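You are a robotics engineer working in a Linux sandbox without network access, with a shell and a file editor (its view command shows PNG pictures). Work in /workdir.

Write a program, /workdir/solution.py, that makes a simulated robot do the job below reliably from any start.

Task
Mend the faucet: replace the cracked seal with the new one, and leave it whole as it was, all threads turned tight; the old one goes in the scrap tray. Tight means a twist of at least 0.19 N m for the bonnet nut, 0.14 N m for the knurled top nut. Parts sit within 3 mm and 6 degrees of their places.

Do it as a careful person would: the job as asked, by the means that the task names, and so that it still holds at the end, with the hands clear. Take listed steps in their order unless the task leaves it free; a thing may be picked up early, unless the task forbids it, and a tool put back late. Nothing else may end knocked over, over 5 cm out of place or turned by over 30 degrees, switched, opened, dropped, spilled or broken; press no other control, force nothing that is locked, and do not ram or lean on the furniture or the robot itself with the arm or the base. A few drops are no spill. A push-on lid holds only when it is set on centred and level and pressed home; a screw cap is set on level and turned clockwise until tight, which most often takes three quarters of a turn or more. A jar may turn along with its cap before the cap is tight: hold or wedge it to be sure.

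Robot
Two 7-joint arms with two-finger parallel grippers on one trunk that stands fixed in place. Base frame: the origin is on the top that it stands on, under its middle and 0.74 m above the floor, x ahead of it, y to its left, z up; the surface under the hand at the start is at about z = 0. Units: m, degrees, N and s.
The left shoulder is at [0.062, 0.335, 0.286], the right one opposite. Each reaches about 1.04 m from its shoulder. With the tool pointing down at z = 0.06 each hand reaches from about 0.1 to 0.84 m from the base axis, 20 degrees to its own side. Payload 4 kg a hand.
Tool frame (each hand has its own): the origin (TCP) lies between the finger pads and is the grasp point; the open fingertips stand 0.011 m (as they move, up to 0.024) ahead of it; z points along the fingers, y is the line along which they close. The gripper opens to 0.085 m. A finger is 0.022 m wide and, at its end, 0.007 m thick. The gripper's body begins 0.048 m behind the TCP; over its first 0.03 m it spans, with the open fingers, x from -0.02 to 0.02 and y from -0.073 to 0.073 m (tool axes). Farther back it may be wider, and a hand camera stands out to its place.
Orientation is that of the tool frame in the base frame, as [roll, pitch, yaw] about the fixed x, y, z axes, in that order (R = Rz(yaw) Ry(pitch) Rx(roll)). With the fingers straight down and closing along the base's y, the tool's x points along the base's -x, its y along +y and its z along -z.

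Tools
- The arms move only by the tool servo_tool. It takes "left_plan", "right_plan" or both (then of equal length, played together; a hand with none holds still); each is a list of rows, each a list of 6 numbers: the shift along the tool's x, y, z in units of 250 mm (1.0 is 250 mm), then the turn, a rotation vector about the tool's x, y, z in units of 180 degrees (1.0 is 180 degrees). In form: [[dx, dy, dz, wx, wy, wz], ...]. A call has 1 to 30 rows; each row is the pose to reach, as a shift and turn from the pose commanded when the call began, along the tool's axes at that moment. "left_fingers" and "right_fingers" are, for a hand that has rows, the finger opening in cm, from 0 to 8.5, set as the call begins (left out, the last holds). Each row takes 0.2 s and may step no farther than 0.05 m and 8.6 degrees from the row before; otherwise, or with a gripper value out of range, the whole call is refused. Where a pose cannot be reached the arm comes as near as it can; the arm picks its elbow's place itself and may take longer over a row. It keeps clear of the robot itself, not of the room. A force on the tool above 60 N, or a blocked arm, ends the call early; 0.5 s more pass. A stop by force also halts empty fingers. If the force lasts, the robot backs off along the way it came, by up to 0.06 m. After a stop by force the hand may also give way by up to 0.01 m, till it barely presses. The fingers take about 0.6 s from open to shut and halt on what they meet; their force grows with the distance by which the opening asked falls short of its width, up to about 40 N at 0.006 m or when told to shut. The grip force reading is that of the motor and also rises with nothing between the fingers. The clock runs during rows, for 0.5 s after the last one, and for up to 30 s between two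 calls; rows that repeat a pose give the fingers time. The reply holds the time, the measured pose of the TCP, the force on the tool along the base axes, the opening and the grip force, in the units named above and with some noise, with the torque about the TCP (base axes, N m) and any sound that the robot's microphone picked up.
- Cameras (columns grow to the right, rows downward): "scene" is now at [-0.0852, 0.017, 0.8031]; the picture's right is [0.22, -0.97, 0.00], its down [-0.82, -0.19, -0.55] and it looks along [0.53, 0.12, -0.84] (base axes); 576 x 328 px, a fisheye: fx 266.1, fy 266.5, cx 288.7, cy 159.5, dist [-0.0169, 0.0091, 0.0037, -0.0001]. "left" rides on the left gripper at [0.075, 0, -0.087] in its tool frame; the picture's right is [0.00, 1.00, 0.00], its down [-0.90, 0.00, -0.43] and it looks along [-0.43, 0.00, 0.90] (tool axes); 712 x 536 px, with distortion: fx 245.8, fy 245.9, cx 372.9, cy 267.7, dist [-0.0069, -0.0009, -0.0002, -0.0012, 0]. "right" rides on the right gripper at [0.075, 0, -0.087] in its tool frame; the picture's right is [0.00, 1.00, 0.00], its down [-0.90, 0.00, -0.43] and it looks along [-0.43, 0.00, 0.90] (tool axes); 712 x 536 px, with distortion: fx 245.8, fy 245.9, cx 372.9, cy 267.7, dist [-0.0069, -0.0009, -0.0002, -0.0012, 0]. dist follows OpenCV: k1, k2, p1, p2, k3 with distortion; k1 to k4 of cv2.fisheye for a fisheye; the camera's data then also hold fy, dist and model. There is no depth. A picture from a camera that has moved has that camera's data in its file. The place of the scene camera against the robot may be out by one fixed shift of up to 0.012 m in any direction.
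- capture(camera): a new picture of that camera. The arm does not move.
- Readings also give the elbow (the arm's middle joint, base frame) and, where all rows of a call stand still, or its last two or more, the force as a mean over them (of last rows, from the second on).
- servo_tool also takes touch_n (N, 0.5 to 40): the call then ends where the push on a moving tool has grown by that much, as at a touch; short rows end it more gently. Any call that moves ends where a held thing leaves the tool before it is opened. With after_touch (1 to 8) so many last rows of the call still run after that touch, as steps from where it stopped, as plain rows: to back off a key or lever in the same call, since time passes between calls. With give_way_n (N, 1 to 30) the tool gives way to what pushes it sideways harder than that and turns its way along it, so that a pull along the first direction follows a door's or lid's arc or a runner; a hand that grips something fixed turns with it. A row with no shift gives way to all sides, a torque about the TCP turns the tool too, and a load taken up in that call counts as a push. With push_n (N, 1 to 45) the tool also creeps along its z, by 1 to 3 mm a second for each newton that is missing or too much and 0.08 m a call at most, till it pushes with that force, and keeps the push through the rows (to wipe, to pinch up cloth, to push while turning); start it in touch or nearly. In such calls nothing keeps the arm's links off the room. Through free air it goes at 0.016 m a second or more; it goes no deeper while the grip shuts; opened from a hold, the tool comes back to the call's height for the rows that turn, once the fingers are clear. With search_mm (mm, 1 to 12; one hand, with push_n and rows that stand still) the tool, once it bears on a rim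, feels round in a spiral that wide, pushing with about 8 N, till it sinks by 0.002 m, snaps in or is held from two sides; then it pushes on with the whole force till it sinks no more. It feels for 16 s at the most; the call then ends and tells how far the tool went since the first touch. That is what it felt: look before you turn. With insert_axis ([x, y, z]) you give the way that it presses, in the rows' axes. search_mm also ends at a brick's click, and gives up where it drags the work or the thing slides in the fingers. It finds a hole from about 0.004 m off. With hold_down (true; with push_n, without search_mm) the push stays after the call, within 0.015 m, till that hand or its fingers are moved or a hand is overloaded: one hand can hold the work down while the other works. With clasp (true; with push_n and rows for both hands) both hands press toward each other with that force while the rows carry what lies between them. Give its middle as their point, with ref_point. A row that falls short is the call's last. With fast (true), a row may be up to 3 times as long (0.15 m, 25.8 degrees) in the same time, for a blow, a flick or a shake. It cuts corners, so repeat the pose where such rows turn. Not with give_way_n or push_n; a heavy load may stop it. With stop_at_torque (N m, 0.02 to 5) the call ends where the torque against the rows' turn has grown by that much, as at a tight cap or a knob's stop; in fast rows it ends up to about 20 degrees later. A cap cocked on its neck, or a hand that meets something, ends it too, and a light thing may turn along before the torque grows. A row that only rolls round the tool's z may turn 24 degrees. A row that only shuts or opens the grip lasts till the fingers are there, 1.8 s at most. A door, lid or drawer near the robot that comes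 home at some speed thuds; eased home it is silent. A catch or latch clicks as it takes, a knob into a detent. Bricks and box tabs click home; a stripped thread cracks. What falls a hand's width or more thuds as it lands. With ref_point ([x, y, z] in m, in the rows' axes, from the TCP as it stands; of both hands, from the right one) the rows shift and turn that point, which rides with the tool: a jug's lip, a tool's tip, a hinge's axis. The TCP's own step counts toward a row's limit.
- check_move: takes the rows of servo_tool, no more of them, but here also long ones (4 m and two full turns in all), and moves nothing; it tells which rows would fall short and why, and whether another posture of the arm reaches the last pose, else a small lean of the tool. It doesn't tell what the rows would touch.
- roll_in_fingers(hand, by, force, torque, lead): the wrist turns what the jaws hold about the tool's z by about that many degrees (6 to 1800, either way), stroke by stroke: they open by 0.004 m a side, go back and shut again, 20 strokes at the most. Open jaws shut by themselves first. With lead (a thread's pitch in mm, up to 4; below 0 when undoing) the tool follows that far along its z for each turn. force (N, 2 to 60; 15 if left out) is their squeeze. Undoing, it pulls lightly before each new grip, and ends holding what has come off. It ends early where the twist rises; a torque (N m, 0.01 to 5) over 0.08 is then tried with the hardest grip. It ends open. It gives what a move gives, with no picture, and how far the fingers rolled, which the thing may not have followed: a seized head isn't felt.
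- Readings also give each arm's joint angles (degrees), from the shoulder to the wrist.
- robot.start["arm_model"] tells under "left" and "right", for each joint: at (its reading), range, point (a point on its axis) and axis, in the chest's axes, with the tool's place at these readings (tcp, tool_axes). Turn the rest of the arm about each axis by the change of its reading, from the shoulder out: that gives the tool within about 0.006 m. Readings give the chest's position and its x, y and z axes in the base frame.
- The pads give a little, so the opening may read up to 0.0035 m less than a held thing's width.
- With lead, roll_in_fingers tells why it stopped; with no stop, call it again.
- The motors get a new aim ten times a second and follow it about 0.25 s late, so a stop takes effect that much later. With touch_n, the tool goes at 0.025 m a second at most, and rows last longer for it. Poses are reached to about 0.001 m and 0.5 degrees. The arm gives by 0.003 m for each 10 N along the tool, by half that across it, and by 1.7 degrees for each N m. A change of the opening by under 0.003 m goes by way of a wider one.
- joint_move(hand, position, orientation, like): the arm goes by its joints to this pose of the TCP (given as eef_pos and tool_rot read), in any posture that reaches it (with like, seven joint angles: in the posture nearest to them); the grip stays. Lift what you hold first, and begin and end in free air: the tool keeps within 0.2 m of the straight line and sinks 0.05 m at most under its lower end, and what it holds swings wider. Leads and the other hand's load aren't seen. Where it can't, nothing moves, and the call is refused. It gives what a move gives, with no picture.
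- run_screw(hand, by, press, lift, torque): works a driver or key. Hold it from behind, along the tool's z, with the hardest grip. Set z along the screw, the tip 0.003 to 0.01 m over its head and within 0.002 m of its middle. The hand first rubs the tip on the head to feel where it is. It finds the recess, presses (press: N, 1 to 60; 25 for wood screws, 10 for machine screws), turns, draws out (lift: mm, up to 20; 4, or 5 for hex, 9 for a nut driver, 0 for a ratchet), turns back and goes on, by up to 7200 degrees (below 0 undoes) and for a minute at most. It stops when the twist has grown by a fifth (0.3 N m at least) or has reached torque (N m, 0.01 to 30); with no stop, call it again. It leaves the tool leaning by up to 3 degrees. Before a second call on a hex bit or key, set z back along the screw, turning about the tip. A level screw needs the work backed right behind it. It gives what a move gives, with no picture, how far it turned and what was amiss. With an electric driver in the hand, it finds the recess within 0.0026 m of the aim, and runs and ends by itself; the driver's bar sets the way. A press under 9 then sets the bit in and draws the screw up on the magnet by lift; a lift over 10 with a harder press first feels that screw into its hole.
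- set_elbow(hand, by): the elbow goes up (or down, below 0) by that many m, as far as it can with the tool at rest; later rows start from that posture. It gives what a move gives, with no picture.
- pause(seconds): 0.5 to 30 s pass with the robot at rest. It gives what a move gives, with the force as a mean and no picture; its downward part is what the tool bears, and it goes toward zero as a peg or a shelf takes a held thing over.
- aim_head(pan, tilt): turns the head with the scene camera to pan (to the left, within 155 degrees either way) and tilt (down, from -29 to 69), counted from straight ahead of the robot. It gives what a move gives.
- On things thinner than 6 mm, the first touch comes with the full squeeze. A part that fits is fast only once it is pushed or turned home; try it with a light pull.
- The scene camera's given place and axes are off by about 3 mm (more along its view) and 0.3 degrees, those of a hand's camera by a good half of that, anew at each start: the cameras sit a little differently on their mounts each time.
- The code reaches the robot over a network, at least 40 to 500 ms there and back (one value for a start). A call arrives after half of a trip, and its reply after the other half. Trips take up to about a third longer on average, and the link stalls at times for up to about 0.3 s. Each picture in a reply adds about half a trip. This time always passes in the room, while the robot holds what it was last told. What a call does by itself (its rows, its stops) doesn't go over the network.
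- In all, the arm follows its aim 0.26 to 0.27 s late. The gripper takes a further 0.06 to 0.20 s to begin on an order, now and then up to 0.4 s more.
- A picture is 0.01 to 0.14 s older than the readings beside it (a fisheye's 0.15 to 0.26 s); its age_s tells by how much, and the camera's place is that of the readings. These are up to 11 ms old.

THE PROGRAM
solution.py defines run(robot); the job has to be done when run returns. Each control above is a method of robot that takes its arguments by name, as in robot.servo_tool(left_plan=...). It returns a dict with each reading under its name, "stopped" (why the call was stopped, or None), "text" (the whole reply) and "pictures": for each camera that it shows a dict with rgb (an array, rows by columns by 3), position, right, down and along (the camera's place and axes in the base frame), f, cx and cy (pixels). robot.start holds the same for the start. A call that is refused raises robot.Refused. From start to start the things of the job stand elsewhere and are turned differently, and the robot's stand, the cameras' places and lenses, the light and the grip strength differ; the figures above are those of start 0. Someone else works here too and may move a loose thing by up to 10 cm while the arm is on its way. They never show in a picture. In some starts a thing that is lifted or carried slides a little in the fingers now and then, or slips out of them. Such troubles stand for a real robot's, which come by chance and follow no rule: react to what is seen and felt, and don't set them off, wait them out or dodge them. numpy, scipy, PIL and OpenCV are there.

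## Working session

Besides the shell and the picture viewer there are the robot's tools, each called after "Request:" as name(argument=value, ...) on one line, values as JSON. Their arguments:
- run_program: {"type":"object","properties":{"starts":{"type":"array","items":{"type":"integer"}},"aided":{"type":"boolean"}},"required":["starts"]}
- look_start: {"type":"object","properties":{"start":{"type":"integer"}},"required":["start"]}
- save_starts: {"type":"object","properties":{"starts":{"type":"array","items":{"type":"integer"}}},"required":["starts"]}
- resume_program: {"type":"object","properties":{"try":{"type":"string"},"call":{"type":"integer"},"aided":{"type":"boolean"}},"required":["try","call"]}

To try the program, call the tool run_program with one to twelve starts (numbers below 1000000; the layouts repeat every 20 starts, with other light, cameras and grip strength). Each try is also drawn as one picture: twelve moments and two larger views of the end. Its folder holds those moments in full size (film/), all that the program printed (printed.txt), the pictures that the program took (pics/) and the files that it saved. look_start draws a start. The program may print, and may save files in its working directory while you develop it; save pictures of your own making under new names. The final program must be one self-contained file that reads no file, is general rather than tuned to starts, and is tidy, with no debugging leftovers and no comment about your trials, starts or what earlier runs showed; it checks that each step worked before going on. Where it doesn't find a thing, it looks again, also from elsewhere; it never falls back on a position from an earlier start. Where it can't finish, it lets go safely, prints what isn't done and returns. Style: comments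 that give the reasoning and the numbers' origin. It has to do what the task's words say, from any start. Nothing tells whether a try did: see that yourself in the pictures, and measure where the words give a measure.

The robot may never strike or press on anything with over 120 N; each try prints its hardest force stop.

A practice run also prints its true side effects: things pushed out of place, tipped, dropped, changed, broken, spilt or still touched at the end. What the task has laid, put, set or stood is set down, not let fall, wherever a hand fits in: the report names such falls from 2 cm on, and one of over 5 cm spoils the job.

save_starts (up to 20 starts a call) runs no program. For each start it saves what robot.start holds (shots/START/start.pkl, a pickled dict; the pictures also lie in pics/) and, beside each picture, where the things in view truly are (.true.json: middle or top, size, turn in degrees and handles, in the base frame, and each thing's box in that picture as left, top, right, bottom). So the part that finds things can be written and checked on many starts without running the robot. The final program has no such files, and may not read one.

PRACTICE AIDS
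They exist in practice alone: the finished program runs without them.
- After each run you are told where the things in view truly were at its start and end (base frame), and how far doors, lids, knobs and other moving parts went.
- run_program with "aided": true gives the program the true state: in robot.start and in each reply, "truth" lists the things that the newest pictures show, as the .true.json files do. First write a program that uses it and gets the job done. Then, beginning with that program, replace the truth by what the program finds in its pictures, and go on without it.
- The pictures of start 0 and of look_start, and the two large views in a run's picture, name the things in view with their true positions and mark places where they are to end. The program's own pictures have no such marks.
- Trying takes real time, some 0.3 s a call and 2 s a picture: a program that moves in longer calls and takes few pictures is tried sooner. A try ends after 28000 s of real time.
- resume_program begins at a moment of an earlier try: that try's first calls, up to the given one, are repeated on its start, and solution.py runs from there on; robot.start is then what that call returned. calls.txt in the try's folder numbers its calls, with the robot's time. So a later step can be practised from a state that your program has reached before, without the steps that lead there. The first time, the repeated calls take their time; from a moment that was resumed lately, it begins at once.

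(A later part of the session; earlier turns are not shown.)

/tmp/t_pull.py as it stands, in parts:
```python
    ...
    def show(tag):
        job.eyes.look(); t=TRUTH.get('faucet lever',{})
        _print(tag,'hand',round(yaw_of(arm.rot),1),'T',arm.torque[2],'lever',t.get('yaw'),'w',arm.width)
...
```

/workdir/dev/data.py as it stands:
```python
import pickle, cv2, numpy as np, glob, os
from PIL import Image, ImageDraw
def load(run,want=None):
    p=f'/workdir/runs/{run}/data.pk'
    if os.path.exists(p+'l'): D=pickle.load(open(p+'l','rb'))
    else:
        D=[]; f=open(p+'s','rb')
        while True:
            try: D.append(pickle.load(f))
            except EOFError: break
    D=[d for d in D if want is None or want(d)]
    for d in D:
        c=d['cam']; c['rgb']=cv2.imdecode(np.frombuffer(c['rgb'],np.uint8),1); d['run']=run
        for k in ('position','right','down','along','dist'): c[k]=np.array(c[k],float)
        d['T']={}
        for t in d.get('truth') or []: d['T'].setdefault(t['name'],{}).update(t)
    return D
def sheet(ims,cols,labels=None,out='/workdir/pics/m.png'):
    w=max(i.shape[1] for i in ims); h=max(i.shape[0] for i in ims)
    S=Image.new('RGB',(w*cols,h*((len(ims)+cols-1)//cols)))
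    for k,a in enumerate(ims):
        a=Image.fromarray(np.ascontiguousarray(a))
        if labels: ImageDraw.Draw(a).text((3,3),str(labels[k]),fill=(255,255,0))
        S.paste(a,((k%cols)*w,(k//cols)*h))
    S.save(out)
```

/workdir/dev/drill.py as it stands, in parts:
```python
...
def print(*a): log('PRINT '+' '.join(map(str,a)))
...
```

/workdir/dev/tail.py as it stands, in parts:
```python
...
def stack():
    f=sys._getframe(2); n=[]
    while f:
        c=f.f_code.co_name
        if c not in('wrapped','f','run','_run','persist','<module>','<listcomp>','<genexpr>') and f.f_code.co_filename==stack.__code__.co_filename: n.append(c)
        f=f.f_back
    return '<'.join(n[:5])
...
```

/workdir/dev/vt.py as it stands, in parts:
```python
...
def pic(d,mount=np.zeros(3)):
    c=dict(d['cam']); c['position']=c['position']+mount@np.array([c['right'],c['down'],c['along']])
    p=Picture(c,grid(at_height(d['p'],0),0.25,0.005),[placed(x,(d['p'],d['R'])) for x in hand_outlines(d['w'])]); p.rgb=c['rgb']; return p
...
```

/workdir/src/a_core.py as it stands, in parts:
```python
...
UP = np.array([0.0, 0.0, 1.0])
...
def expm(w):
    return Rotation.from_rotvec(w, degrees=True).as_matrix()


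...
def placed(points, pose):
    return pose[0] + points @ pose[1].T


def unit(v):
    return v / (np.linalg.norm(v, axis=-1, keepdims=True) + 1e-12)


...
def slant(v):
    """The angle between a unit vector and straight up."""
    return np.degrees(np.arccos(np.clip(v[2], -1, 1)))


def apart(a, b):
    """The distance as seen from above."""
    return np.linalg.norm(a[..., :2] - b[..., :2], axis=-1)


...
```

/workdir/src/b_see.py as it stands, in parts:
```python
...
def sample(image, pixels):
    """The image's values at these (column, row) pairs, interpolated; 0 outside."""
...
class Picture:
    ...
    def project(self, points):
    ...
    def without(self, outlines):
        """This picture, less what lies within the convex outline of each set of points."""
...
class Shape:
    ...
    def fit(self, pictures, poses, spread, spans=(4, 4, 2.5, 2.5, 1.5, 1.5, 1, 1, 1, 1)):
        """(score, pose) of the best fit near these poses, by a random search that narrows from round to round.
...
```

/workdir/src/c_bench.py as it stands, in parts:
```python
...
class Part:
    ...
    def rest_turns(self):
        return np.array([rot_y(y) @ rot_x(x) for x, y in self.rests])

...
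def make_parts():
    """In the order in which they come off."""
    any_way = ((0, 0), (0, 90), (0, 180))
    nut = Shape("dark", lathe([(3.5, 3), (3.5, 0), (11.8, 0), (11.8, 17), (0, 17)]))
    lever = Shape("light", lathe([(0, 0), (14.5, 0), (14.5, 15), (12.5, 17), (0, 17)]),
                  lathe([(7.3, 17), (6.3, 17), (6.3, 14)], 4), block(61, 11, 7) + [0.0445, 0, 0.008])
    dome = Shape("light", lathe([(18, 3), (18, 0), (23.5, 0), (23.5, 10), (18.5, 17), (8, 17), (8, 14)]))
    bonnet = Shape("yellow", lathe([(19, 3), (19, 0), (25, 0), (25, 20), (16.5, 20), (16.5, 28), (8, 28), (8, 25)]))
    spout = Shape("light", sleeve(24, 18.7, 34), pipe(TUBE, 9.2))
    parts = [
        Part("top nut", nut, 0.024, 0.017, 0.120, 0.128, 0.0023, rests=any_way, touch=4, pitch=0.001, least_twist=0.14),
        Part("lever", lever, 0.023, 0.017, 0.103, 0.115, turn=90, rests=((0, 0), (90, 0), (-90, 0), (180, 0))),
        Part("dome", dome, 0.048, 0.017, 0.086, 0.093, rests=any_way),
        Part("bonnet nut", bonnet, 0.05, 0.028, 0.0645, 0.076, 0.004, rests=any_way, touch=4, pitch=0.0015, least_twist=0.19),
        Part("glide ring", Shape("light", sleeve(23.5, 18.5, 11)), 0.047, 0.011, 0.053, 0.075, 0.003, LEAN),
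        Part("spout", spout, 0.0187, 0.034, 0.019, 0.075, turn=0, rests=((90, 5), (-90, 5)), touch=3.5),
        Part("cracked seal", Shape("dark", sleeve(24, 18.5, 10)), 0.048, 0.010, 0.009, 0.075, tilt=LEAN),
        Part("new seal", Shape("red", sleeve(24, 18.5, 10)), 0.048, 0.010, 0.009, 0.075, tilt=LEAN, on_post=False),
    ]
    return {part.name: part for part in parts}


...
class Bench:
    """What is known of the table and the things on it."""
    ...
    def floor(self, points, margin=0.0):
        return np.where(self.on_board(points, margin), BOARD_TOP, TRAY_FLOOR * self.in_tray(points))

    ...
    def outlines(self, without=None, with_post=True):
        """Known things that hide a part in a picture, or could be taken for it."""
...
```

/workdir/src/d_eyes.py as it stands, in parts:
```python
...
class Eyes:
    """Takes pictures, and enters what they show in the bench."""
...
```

```bash
cd /workdir; python3 dev/fs.py 021 023 024; ls /tmp/cases | sed 's/.*_//' | sort | uniq -c; du -sh /tmp/cases; cat > dev/ev.py <<'E'
exec(open('/workdir/dev/vt.py').read())
class Stub: pass
def case(f):
    c=pickle.load(open(f,'rb')); c['name']=os.path.basename(f)[:-3]
    for d in c['ds']: d['cam']['rgb']=cv2.imdecode(np.frombuffer(d['cam']['rgb'],np.uint8),1)
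    d=c['ds'][-1]; b=Bench()
    for k,v in d['bench'].items(): setattr(b,k,v)
    b.others=b.others.astype(float)
    for k,(o,p,l) in d['parts'].items(): q=b.parts[k]; q.on_post,q.pose,q.lost_at=o,p,l
    c['b']=b; c['pics']=[pic(d,d['mount']) for d in c['ds']]; c['P']=b.parts[c['part']]; c['eyes']=Eyes(None,None,b); return c
MID={'lever':[0.03,0,0.0085],'spout':[0.0685,0,0.0365]}
def judge(c,pose):
    t=c['t']; P=c['P']
    if not t: return None
    mid=placed(np.array(MID.get(P.name,[0,0,P.height/2])),pose); e=np.linalg.norm(mid-t['centre']); s=slant(pose[1][:,2])
    da=abs(s-t['tilt']) if len(P.rests)>1 else min(abs(s-t['tilt']),abs(180-s-t['tilt']))
    return e,da
def files(pat='*'): return sorted(glob.glob(f'/tmp/cases/{pat}.pk'))
E
cat > /tmp/t.py <<'E'
exec(open('/workdir/dev/ev.py').read())
from collections import defaultdict
R=defaultdict(list)
for f in files('024*'):
    c=pickle.load(open(f,'rb')); t=c['t']
    if t and apart(np.array(t['centre']),c['near'])<0.08 and c['reach']<0.3:
        R[c['part']].append((int(t['tilt']),c['old'][2],round(c['old'][0],2),int(1000*t['centre'][2])))
for k,v in R.items(): print(k,len(v),' '.join(f"{a}>{b}({s},z{z})" for a,b,s,z in sorted(v)))
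E
python3 /tmp/t.py
```

```text
     66 bonnet.pk
      8 cracked.pk
     58 dome.pk
      7 glide.pk
     81 lever.pk
      9 new.pk
      7 spout.pk
     38 top.pk
375M	/tmp/cases
top nut 25 0>0(0.65,z9) 0>0(0.66,z9) 0>0(0.74,z9) 0>7(0.68,z9) 0>18(0.65,z9) 0>84(0.72,z9) 0>90(0.65,z9) 0>90(0.84,z9) 0>156(0.65,z9) 0>180(0.56,z9) 21>77(0.57,z12) 86>90(0.7,z12) 86>90(0.75,z12) 86>90(0.78,z12) 86>90(0.78,z12) 86>101(0.76,z12) 87>90(0.72,z12) 90>100(0.66,z17) 165>90(0.69,z11) 180>0(0.87,z9) 180>14(0.72,z9) 180>26(0.64,z9) 180>75(0.67,z9) 180>180(0.7,z9) 180>180(0.71,z9)
bonnet nut 33 0>0(0.68,z14) 0>0(0.72,z14) 0>0(0.73,z14) 0>0(0.74,z14) 0>0(0.76,z14) 0>0(0.77,z14) 0>0(0.79,z14) 0>0(0.8,z14) 0>0(0.81,z14) 0>0(0.84,z14) 0>158(0.72,z14) 0>159(0.72,z14) 0>166(0.76,z14) 0>169(0.72,z14) 0>173(0.72,z14) 6>162(0.74,z17) 7>157(0.7,z17) 8>146(0.67,z18) 25>149(0.74,z23) 49>50(0.64,z111) 90>90(0.65,z25) 168>180(0.74,z17) 170>170(0.75,z17) 171>0(1.05,z17) 171>180(0.77,z17) 180>21(0.85,z14) 180>157(0.82,z14) 180>174(0.78,z14) 180>180(0.77,z14) 180>180(0.78,z19) 180>180(0.83,z14) 180>180(0.84,z14) 180>180(0.86,z14)
lever 37 1>0(0.69,z8) 2>0(0.75,z10) 3>0(0.66,z8) 3>0(0.72,z8) 3>0(0.72,z8) 3>0(0.73,z8) 3>0(0.73,z8) 3>0(0.76,z8) 3>0(0.78,z8) 3>158(0.59,z8) 3>165(0.77,z8) 3>173(0.85,z8) 3>180(0.75,z13) 3>180(0.78,z8) 3>180(0.8,z8) 7>163(0.52,z9) 90>16(0.81,z10) 90>24(0.56,z10) 90>90(0.49,z11) 90>90(0.59,z10) 90>90(0.61,z10) 90>90(0.64,z10) 90>90(0.65,z10) 90>90(0.66,z10) 90>90(0.66,z11) 90>90(0.69,z10) 90>101(0.65,z10) 90>106(0.69,z42) 90>118(0.58,z10) 90>180(0.67,z10) 178>0(0.77,z8) 178>161(0.73,z8) 178>161(0.74,z8) 178>161(0.78,z8) 178>180(0.69,z8) 178>180(0.84,z8) 178>180(0.9,z8)
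dome 33 0>0(0.6,z9) 0>0(0.66,z14) 0>0(0.68,z9) 0>0(0.7,z9) 0>0(0.71,z9) 0>0(0.72,z9) 0>0(0.72,z9) 0>0(0.76,z9) 0>0(0.77,z9) 0>0(0.78,z9) 14>13(0.67,z16) 132>90(0.59,z19) 147>163(0.56,z22) 148>150(0.71,z17) 162>162(0.68,z14) 180>169(0.8,z9) 180>170(0.77,z9) 180>170(0.78,z9) 180>170(0.83,z9) 180>171(0.68,z9) 180>171(0.8,z9) 180>171(0.82,z9) 180>172(0.77,z9) 180>180(0.66,z9) 180>180(0.67,z9) 180>180(0.68,z9) 180>180(0.71,z9) 180>180(0.73,z9) 180>180(0.74,z9) 180>180(0.77,z9) 180>180(0.78,z9) 180>180(0.83,z9) 180>180(0.87,z9)
```

```bash
cd /workdir; cat > dev/show.py <<'E'
exec(open('/workdir/dev/ev.py').read())
def crop(p,at,half=0.035,size=200):
    uv=p.project(np.array(at)); r=int(2*half*246/np.linalg.norm(np.array(at)-p.position))
    return cv2.resize(cv2.getRectSubPix(p.rgb,(r,r),tuple(map(float,uv))),(size,size),interpolation=cv2.INTER_CUBIC)
def close(part):
    out=[]
    for f in files('02*'+part):
        c=pickle.load(open(f,'rb')); t=c['t']
        if t and apart(np.array(t['centre']),c['near'])<0.08 and c['reach']<0.3: out.append((t['tilt'],f))
    return sorted(out)
E
cat > /tmp/t.py <<'E'
exec(open('/workdir/dev/show.py').read())
ims=[];lab=[]
for part,half in (('top',0.024),('bonnet',0.04)):
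    L=[x for x in close(part) if '024' in x[1]]
    pick=[x for x in L if x[0]<3][:6:2]+[x for x in L if x[0]>175][:6:2]
    for i in range(3):
      for tilt,f in (pick[i],pick[i+3]):
        c=case(f)
        for p in c['pics']: ims.append(crop(p,c['t']['centre'],half)); lab.append(f"{c['name']} {tilt}")
sheet(ims,6,lab)
E
python3 /tmp/t.py
```

```text
(no output)
```

View /workdir/pics/m.png

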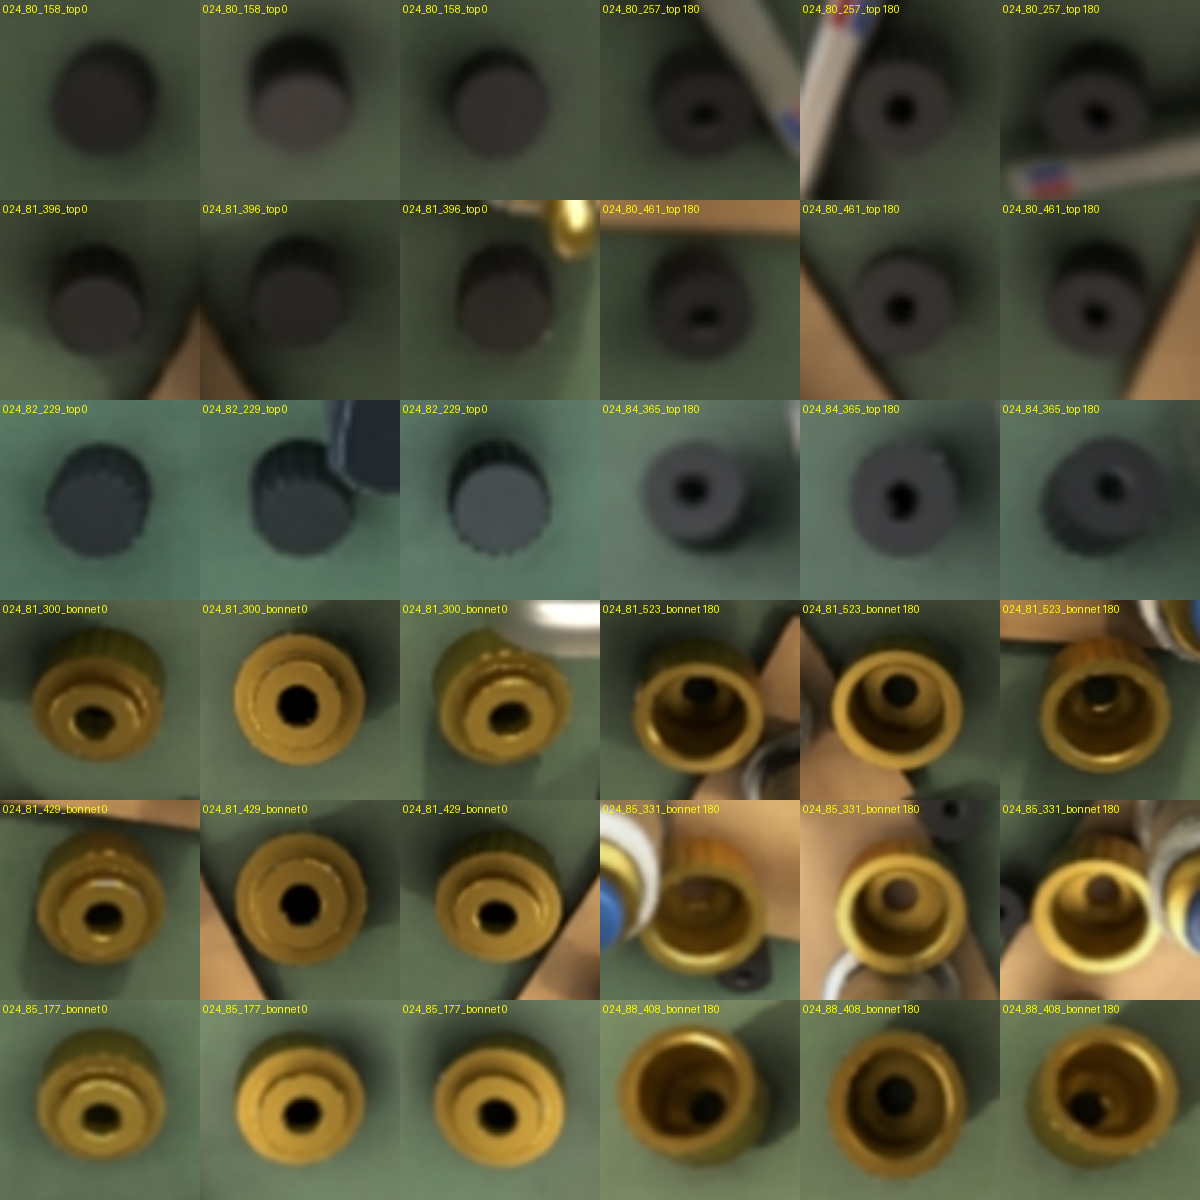

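```bash
cd /workdir; cat > /tmp/t.py <<'E'
exec(open('/workdir/dev/show.py').read())
ims=[];lab=[]
L=[x for x in close('top') if '024' in x[1] and 60<x[0]<120][:4]
for tilt,f in L:
    c=case(f)
    for p in c['pics']: ims.append(crop(p,c['t']['centre'],0.024,160)); lab.append(f"{c['name']} {tilt}")
L=[x for x in close('dome') if '024' in x[1]]
for tilt,f in [L[0],L[-1],L[3],L[-4]]:
    c=case(f)
    for p in c['pics']: ims.append(crop(p,c['t']['centre'],0.04,160)); lab.append(f"{c['name']} {tilt}")
L=[x for x in close('lever') if '024' in x[1] and 60<x[0]<120][:12:2]
for tilt,f in L:
    c=case(f)
    for p in c['pics']: ims.append(crop(p,c['t']['centre'],0.05,160)); lab.append(f"{c['name']} {tilt}")
sheet(ims,6,lab); print(c['t'])
E
python3 /tmp/t.py
```

```text
{'name': 'faucet lever', 'centre': [0.436, -0.048, 0.01], 'size': [0.023, 0.084, 0.017], 'yaw': -2.0, 'tilt': 90, 'foot_top_z': [-0.006, 0.025]}
```

View /workdir/pics/m.png

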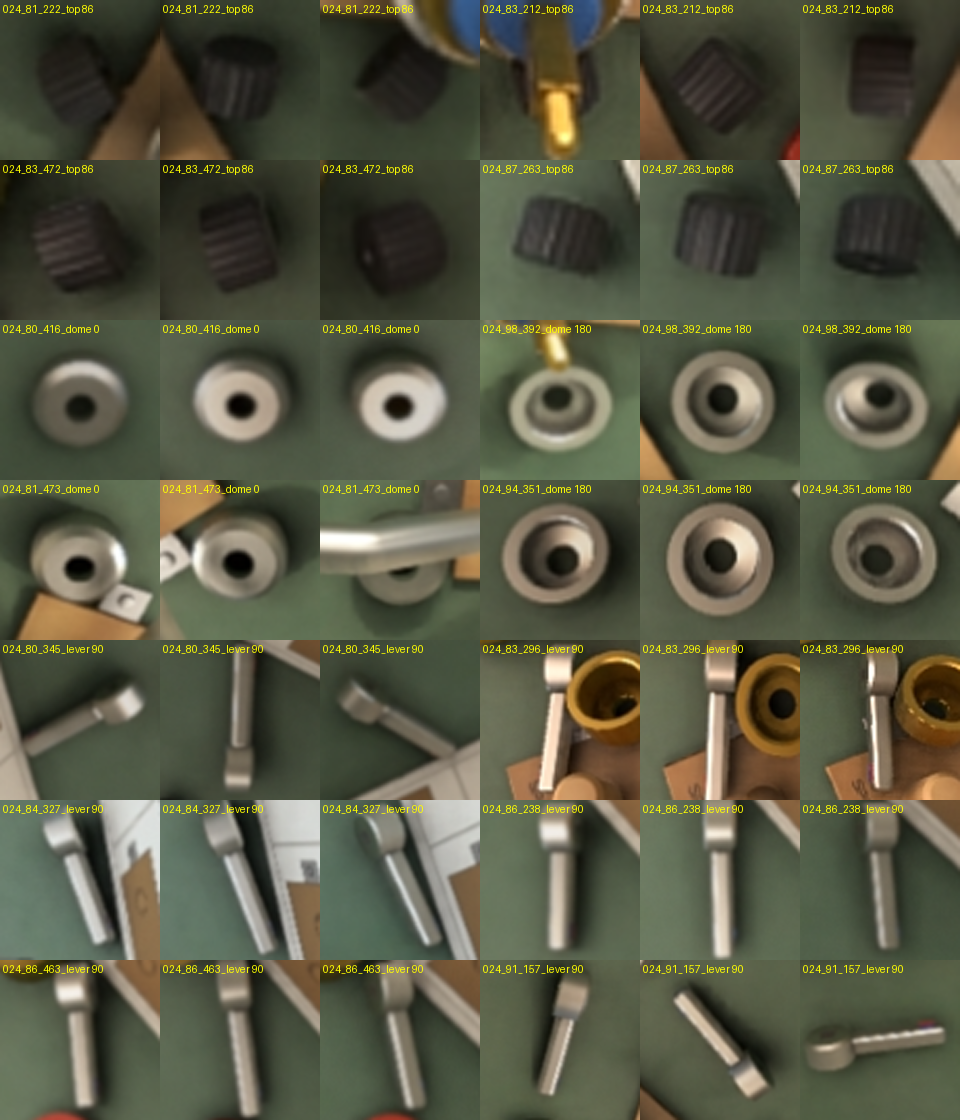

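```bash
cd /workdir; cat runs/024_*/log.txt | grep -E "< grip lever|lever: the fingers" | sed -E 's/.*(sl[0-9]+).*(lean [0-9]+).* w=([0-9.]+).*/\1 \2 w=\3/; s/.*PRINT.* p=\[.*, ([0-9.]+)\] .* w=([0-9.]+).*/FAIL z=\1 w=\2/' | sort | awk '{printf "%s; ", $0}'; echo; cat > /tmp/t.py <<'E'
exec(open('/workdir/dev/ev.py').read())
ims=[];lab=[]
for r in ('024_start80','024_start81','024_start91','024_start94'):
    for d in load(r,lambda d:d['hold'] and d['tag']=='look')[:6]:
        ims.append(d['cam']['rgb'][170:400,260:490]); lab.append(d['hold'][0])
sheet(ims,6,lab)
E
python3 /tmp/t.py
```

```text
FAIL z=30.1 w=23.3; FAIL z=32.2 w=11.9; FAIL z=33.3 w=12.4; FAIL z=34.5 w=12.2; FAIL z=34.5 w=16.7; FAIL z=34.7 w=11.7; FAIL z=35.5 w=11.8; FAIL z=35.5 w=11.9; FAIL z=35.6 w=12.1; FAIL z=36.3 w=11.9; FAIL z=36.4 w=12.2; FAIL z=36.8 w=0.1; FAIL z=37.2 w=25.5; FAIL z=37.2 w=29.1; FAIL z=50.1 w=25.1; FAIL z=54.5 w=35.4; sl0 lean 0 w=12.1; sl0 lean 0 w=12.2; sl0 lean 0 w=22.8; sl0 lean 0 w=22.9; sl0 lean 0 w=22.9; sl0 lean 0 w=23.0; sl0 lean 0 w=23.1; sl0 lean 0 w=23.1; sl0 lean 0 w=23.1; sl0 lean 0 w=23.2; sl0 lean 0 w=23.2; sl0 lean 0 w=23.2; sl0 lean 0 w=23.2; sl0 lean 0 w=23.2; sl0 lean 0 w=23.2; sl0 lean 0 w=23.2; sl0 lean 0 w=23.2; sl0 lean 0 w=23.2; sl0 lean 0 w=23.2; sl0 lean 0 w=23.2; sl0 lean 0 w=23.3; sl0 lean 0 w=23.3; sl0 lean 0 w=23.3; sl0 lean 0 w=23.4; sl0 lean 0 w=23.4; sl0 lean 0 w=23.4; sl0 lean 0 w=23.4; sl0 lean 0 w=23.4; sl0 lean 25 w=23.0; sl0 lean 25 w=23.1; sl0 lean 38 w=23.3; sl104 lean 18 w=17.1; sl162 lean 34 w=12.6; sl168 lean 42 w=23.0; sl180 lean 0 w=23.1; sl180 lean 0 w=23.1; sl180 lean 45 w=12.0; sl180 lean 60 w=23.1; sl180 lean 60 w=23.3; sl78 lean 15 w=17.0; sl90 lean 0 w=17.2; 
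```

View /workdir/pics/m.png

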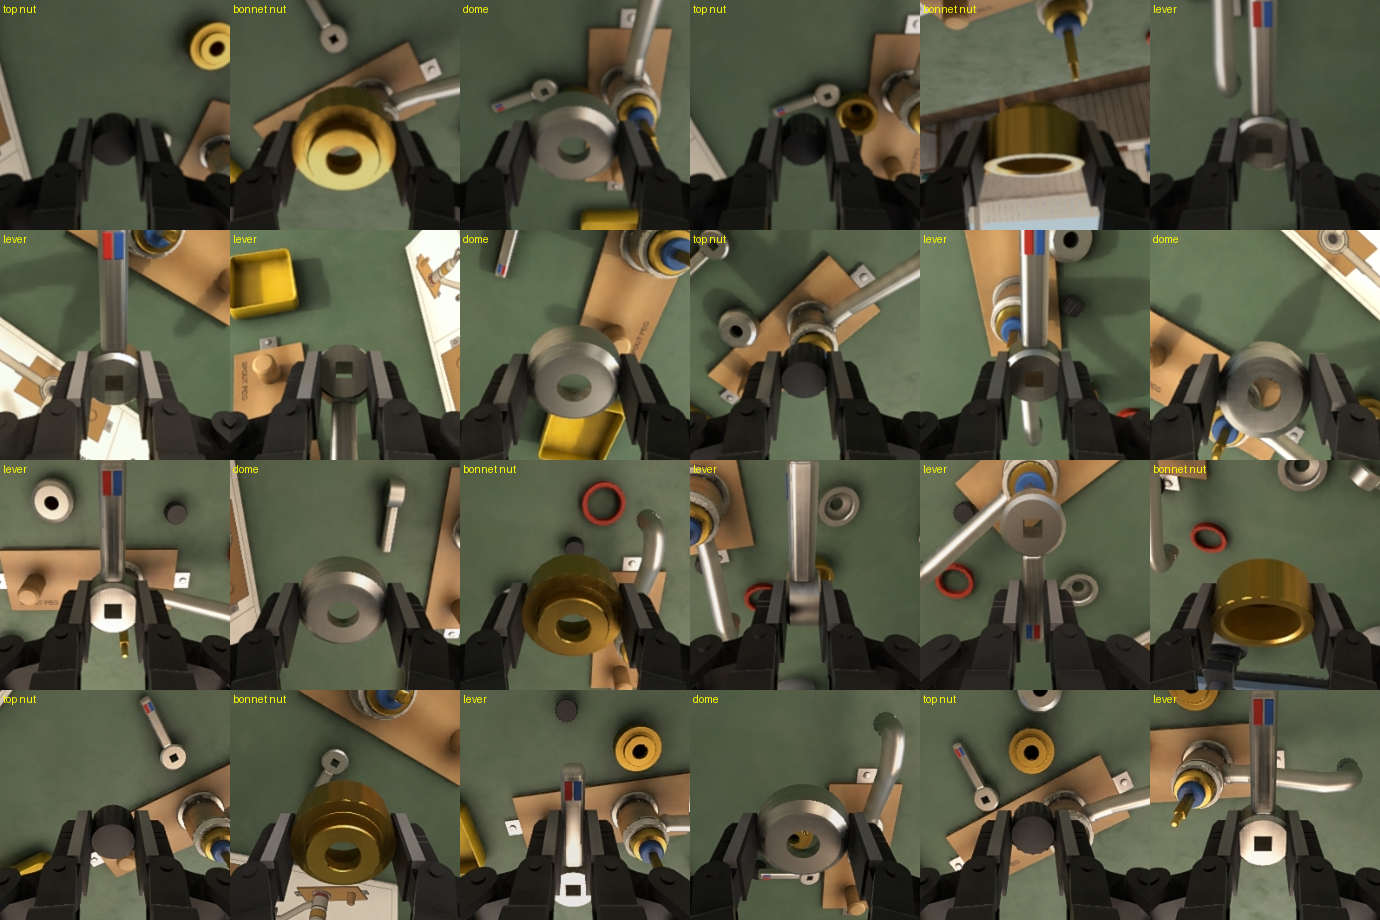

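```bash
cd /workdir; sed -i 's/block(61, 11, 7) + \[0.0445, 0, 0.008\]/block(60, 11, 10) + [0.044, 0, 0.0045]/' src/c_bench.py; cat > /tmp/x1.py <<'E'
exec(open('/workdir/dev/show.py').read())
from multiprocessing import Pool
def work(a):
    tilt,f=a; c=case(f); P=c['P']; b=c['b']; t=c['t']; rng=np.random.default_rng(0)
    pics=[p.without(b.outlines(P)) for p in c['pics']]
    S=copy.copy(P.shape); S.sharp=S.sharp&False
    out=[]
    for rest in P.rest_turns():
        turns=expm(np.outer(rng.uniform(0,360,600),UP))@rest
        mid=np.array(MID.get(P.name,[0,0,P.height/2])); feet=np.array(t['centre'])-turns@mid+rng.normal(0,0.002,(600,3))
        feet[:,2]=-(turns[:,2]@S.points.T).min(1)+b.floor(np.array(t['centre']))-(0.003 if P.name=='lever' and abs(rest[2,2])<0.5 else 0)
        out.append(S.fit(pics,(feet,turns),np.array([.002,.002,0,0,0,8])))
    return f,tilt,out
L=[x for part in ('top','lever','dome','bonnet') for x in close(part) if min(abs(x[0]-a) for a in (0,90,180))<5]
pickle.dump(Pool(2).map(work,L),open('/tmp/rests.pk','wb')); print(len(L))
E
time OMP_NUM_THREADS=1 python3 /tmp/x1.py
cat > /tmp/x2.py <<'E'
exec(open('/workdir/dev/show.py').read())
def comps(S,p,pose,span=1):
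    feet,turns=pose[0][None],pose[1][None]; self=S; picture=p
    eyes = np.einsum("nij,ni->nj", turns, picture.position - feet)
    faced = [eyes @ normals.T > (normals * self.points).sum(1) for normals in (self.one, self.other)]
    pose, edge = np.nonzero((faced[0] != faced[1]) | (faced[0] & self.sharp))
    outline = faced[0][pose, edge] != faced[1][pose, edge]
    sight = eyes[pose] - self.points[edge]
    across = np.cross(self.runs[edge], unit(sight)); length = np.linalg.norm(across, axis=1)
    outward = np.sign((across * (self.one + self.other)[edge]).sum(1))
    across *= (outward * span * np.linalg.norm(sight, axis=1) / picture.focal[0] / (length + 1e-9))[:, None]
    sides = np.stack([self.points[edge] - across, self.points[edge] + across])
    pixels = picture.project(feet[pose] + np.einsum("nij,snj->sni", turns[pose], sides))
    colours, looks = sample(picture.colour, pixels), sample(picture.looks[self.look], pixels)
    contrast = np.linalg.norm((colours[0] - colours[1]) * [2, 2, 1], axis=1); c=contrast/(contrast+0.3)
    length *= sample(picture.usable, pixels).min(0) > 0.99
    return np.array([(length*outline).sum(),(length*outline*c).sum(),(length*outline*(looks[0]-looks[1])).sum(),(length*~outline).sum(),(length*~outline*c).sum()])
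R=pickle.load(open('/tmp/rests.pk','rb'))
if __name__=='__main__':
  for f,tilt,out in R:
    c=case(f); P=c['P']; pics=[p.without(c['b'].outlines(P)) for p in c['pics']]
    if sys.argv[1] not in f: continue
    s=''
    for sc,pose in out:
        a=sum(comps(P.shape,p,pose) for p in pics); s+=f" | {sc:.2f} in {a[4]/(a[3]+1e-6):.2f}x{a[3]/a[0]:.1f}"
    print(c['name'][:10],tilt,s)
E
python3 /tmp/x2.py top
```

```text
129
024_80_158 0  | 0.68 in 0.54x0.3 | 0.69 in 0.32x0.3 | 0.67 in 0.42x0.4
024_81_377 0  | 0.80 in 0.52x0.3 | 0.73 in 0.25x0.3 | 0.80 in 0.42x0.4
024_81_396 0  | 0.70 in 0.52x0.4 | 0.67 in 0.31x0.3 | 0.70 in 0.40x0.5
024_81_502 0  | 0.72 in 0.44x0.3 | 0.65 in 0.26x0.3 | 0.72 in 0.35x0.4
024_82_229 0  | 0.72 in 0.54x0.3 | 0.71 in 0.30x0.3 | 0.71 in 0.42x0.4
024_82_372 0  | 0.72 in 0.55x0.3 | 0.86 in 0.47x0.3 | 0.67 in 0.35x0.5
024_86_343 0  | 0.50 in 0.53x0.5 | 0.58 in 0.39x0.2 | 0.52 in 0.53x0.5
024_88_292 0  | 0.81 in 0.51x0.3 | 0.76 in 0.31x0.3 | 0.81 in 0.40x0.5
024_91_455 0  | 0.60 in 0.32x0.3 | 0.53 in 0.46x0.2 | 0.60 in 0.32x0.3
024_94_156 0  | 0.75 in 0.52x0.3 | 0.71 in 0.30x0.3 | 0.75 in 0.40x0.4
024_81_222 86  | 0.70 in 0.41x0.4 | 0.75 in 0.48x0.3 | 0.69 in 0.36x0.5
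024_83_212 86  | 0.60 in 0.40x0.3 | 0.85 in 0.42x0.2 | 0.60 in 0.35x0.5
024_83_472 86  | 0.71 in 0.41x0.4 | 0.85 in 0.38x0.3 | 0.71 in 0.36x0.4
024_87_263 86  | 0.68 in 0.44x0.3 | 0.83 in 0.45x0.3 | 0.67 in 0.39x0.4
024_98_342 86  | 0.72 in 0.44x0.3 | 0.86 in 0.46x0.3 | 0.72 in 0.38x0.4
024_98_156 87  | 0.67 in 0.39x0.3 | 0.77 in 0.48x0.3 | 0.65 in 0.35x0.5
024_94_258 90  | 0.60 in 0.47x0.3 | 0.69 in 0.44x0.3 | 0.61 in 0.40x0.4
024_80_257 180  | 0.65 in 0.52x0.3 | 0.69 in 0.33x0.3 | 0.69 in 0.54x0.4
024_80_441 180  | 0.72 in 0.52x0.3 | 0.71 in 0.33x0.3 | 0.77 in 0.54x0.4
024_80_461 180  | 0.80 in 0.51x0.3 | 0.80 in 0.34x0.3 | 0.85 in 0.55x0.5
024_84_218 180  | 0.67 in 0.56x0.3 | 0.68 in 0.28x0.3 | 0.74 in 0.59x0.4
024_84_365 180  | 0.85 in 0.52x0.3 | 0.74 in 0.30x0.3 | 0.90 in 0.56x0.4
024_84_483 180  | 0.96 in 0.54x0.3 | 0.75 in 0.31x0.3 | 0.97 in 0.59x0.5
real	3m28.324s
user	6m40.849s
sys	0m5.233s
```

```bash
cd /workdir; python3 /tmp/x2.py bonnet | cut -c5-; python3 /tmp/x2.py lever | cut -c5- | awk 'NR%2'; python3 /tmp/x2.py dome | cut -c5- | awk 'NR%3==0'
```

```text
22_342 0  | 0.64 in 0.60x0.5 | 0.55 in 0.40x0.3 | 0.65 in 0.54x0.4
35_346 0  | 0.24 in 0.26x0.3 | 0.48 in 0.50x0.3 | 0.27 in 0.24x0.1
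60_141 0  | 0.66 in 0.60x0.5 | 0.58 in 0.43x0.4 | 0.65 in 0.55x0.4
63_144 0  | 0.70 in 0.63x0.5 | 0.56 in 0.38x0.3 | 0.68 in 0.54x0.4
63_459 0  | 0.69 in 0.65x0.4 | 0.60 in 0.44x0.4 | 0.72 in 0.53x0.4
76_155 0  | 0.26 in 0.28x0.2 | 0.31 in 0.49x0.1 | 0.22 in 0.22x0.4
81_300 0  | 0.78 in 0.63x0.5 | 0.56 in 0.43x0.4 | 0.62 in 0.56x0.4
81_409 0  | 0.83 in 0.63x0.4 | 0.61 in 0.43x0.4 | 0.70 in 0.57x0.4
81_429 0  | 0.77 in 0.60x0.5 | 0.63 in 0.45x0.4 | 0.72 in 0.54x0.4
83_264 0  | 0.91 in 0.67x0.5 | 0.59 in 0.45x0.4 | 0.66 in 0.57x0.4
85_177 0  | 0.74 in 0.58x0.5 | 0.55 in 0.40x0.4 | 0.63 in 0.55x0.4
85_262 0  | 0.74 in 0.59x0.5 | 0.55 in 0.39x0.4 | 0.63 in 0.53x0.4
86_457 0  | 0.76 in 0.55x0.4 | 0.58 in 0.38x0.4 | 0.67 in 0.50x0.4
87_329 0  | 0.84 in 0.72x0.5 | 0.60 in 0.44x0.4 | 0.68 in 0.59x0.4
91_333 0  | 0.75 in 0.71x0.5 | 0.63 in 0.42x0.2 | 0.69 in 0.54x0.4
94_362 0  | 0.86 in 0.73x0.5 | 0.61 in 0.46x0.4 | 0.69 in 0.57x0.4
94_382 0  | 0.85 in 0.65x0.5 | 0.57 in 0.49x0.4 | 0.67 in 0.57x0.4
94_476 0  | 0.82 in 0.72x0.5 | 0.59 in 0.44x0.4 | 0.66 in 0.60x0.4
98_185 0  | 0.72 in 0.59x0.5 | 0.59 in 0.41x0.4 | 0.67 in 0.56x0.4
98_435 0  | 0.82 in 0.59x0.4 | 0.60 in 0.47x0.2 | 0.70 in 0.51x0.4
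98_501 0  | 0.72 in 0.63x0.5 | 0.56 in 0.40x0.4 | 0.71 in 0.54x0.4
60_431 90  | 0.46 in 0.40x0.5 | 0.67 in 0.60x0.4 | 0.51 in 0.41x0.4
63_436 90  | 0.48 in 0.40x0.5 | 0.76 in 0.66x0.3 | 0.50 in 0.42x0.4
88_326 90  | 0.48 in 0.45x0.5 | 0.70 in 0.48x0.4 | 0.64 in 0.47x0.4
81_523 180  | 0.72 in 0.53x0.5 | 0.70 in 0.50x0.4 | 0.89 in 0.67x0.4
82_565 180  | 0.74 in 0.52x0.7 | 0.75 in 0.48x0.4 | 0.76 in 0.56x0.3
85_331 180  | 0.70 in 0.51x0.5 | 0.65 in 0.47x0.4 | 0.83 in 0.64x0.4
87_355 180  | 0.78 in 0.61x0.5 | 0.72 in 0.50x0.4 | 0.89 in 0.69x0.4
88_408 180  | 0.82 in 0.60x0.4 | 0.68 in 0.49x0.3 | 0.83 in 0.59x0.4
91_222 180  | 0.75 in 0.56x0.5 | 0.68 in 0.44x0.4 | 0.82 in 0.75x0.4
91_486 180  | 0.71 in 0.58x0.5 | 0.69 in 0.47x0.4 | 0.73 in 0.58x0.4
94_544 180  | 0.72 in 0.56x0.5 | 0.70 in 0.50x0.4 | 0.89 in 0.76x0.4
94_195 1  | 0.78 in 0.48x0.6 | 0.76 in 0.44x0.4 | 0.76 in 0.42x0.5 | 0.79 in 0.57x0.4
60_557 3  | 1.07 in 0.52x0.8 | 0.84 in 0.38x0.5 | 0.85 in 0.37x0.5 | 1.01 in 0.56x0.4
65_114 3  | 0.94 in 0.51x0.8 | 0.82 in 0.36x0.5 | 0.82 in 0.37x0.5 | 0.91 in 0.59x0.4
65_285 3  | 0.87 in 0.51x0.8 | 0.77 in 0.37x0.5 | 0.77 in 0.39x0.5 | 0.85 in 0.59x0.4
69_094 3  | 0.91 in 0.51x0.8 | 0.78 in 0.38x0.5 | 0.79 in 0.38x0.5 | 0.87 in 0.58x0.4
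80_197 3  | 0.82 in 0.50x0.8 | 0.83 in 0.35x0.6 | 0.78 in 0.38x0.5 | 0.78 in 0.54x0.4
81_184 3  | 0.94 in 0.51x0.7 | 0.71 in 0.41x0.4 | 0.72 in 0.40x0.5 | 0.91 in 0.56x0.4
84_149 3  | 0.79 in 0.56x0.8 | 0.74 in 0.40x0.5 | 0.75 in 0.41x0.5 | 0.76 in 0.58x0.4
86_482 3  | 0.86 in 0.54x0.8 | 0.70 in 0.41x0.5 | 0.73 in 0.41x0.6 | 0.84 in 0.56x0.4
91_260 3  | 0.84 in 0.53x0.8 | 0.72 in 0.40x0.5 | 0.76 in 0.40x0.6 | 0.75 in 0.54x0.4
94_323 3  | 0.90 in 0.55x0.8 | 0.81 in 0.39x0.5 | 0.78 in 0.41x0.6 | 0.84 in 0.55x0.4
98_213 3  | 0.87 in 0.49x0.8 | 0.69 in 0.35x0.5 | 0.71 in 0.35x0.5 | 0.83 in 0.53x0.4
80_345 90  | 0.70 in 0.38x0.8 | 0.77 in 0.45x0.5 | 0.75 in 0.42x0.5 | 0.65 in 0.45x0.4
83_296 90  | 0.65 in 0.45x0.9 | 0.81 in 0.54x0.5 | 0.79 in 0.57x0.5 | 0.63 in 0.49x0.4
84_327 90  | 0.82 in 0.45x0.8 | 0.91 in 0.50x0.5 | 0.91 in 0.52x0.5 | 0.77 in 0.53x0.4
86_238 90  | 0.83 in 0.45x0.7 | 0.92 in 0.44x0.5 | 0.93 in 0.46x0.5 | 0.76 in 0.51x0.4
86_463 90  | 0.84 in 0.46x0.8 | 0.93 in 0.47x0.5 | 0.93 in 0.49x0.5 | 0.80 in 0.53x0.4
91_157 90  | 0.71 in 0.43x0.7 | 0.77 in 0.48x0.6 | 0.80 in 0.52x0.5 | 0.70 in 0.52x0.4
91_287 90  | 0.61 in 0.38x0.7 | 0.71 in 0.46x0.4 | 0.72 in 0.47x0.4 | 0.62 in 0.46x0.3
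81_163 178  | 1.05 in 0.44x0.8 | 0.80 in 0.38x0.6 | 0.77 in 0.39x0.6 | 1.00 in 0.49x0.4
82_184 178  | 0.76 in 0.39x0.8 | 0.75 in 0.36x0.5 | 0.74 in 0.29x0.6 | 0.71 in 0.41x0.4
87_164 178  | 1.01 in 0.46x0.7 | 0.81 in 0.41x0.5 | 0.80 in 0.39x0.4 | 1.01 in 0.55x0.3
94_295 178  | 0.73 in 0.49x0.7 | 0.72 in 0.36x0.5 | 0.73 in 0.35x0.5 | 0.75 in 0.56x0.4
80_435 0  | 0.76 in 0.46x0.6 | 0.50 in 0.34x0.4 | 0.60 in 0.49x0.5
83_440 0  | 0.93 in 0.46x0.6 | 0.55 in 0.33x0.4 | 0.84 in 0.47x0.5
88_164 0  | 0.87 in 0.42x0.6 | 0.52 in 0.29x0.4 | 0.80 in 0.43x0.5
80_235 180  | 0.51 in 0.40x0.6 | 0.44 in 0.34x0.4 | 0.74 in 0.52x0.5
82_445 180  | 0.56 in 0.40x0.6 | 0.54 in 0.23x0.4 | 0.74 in 0.56x0.5
84_538 180  | 0.53 in 0.35x0.6 | 0.56 in 0.26x0.4 | 0.76 in 0.55x0.5
88_286 180  | 0.52 in 0.38x0.6 | 0.51 in 0.23x0.4 | 0.94 in 0.45x0.5
91_385 180  | 0.54 in 0.44x0.6 | 0.53 in 0.27x0.4 | 0.78 in 0.57x0.5
94_437 180  | 0.54 in 0.36x0.5 | 0.63 in 0.35x0.4 | 0.83 in 0.59x0.5
```

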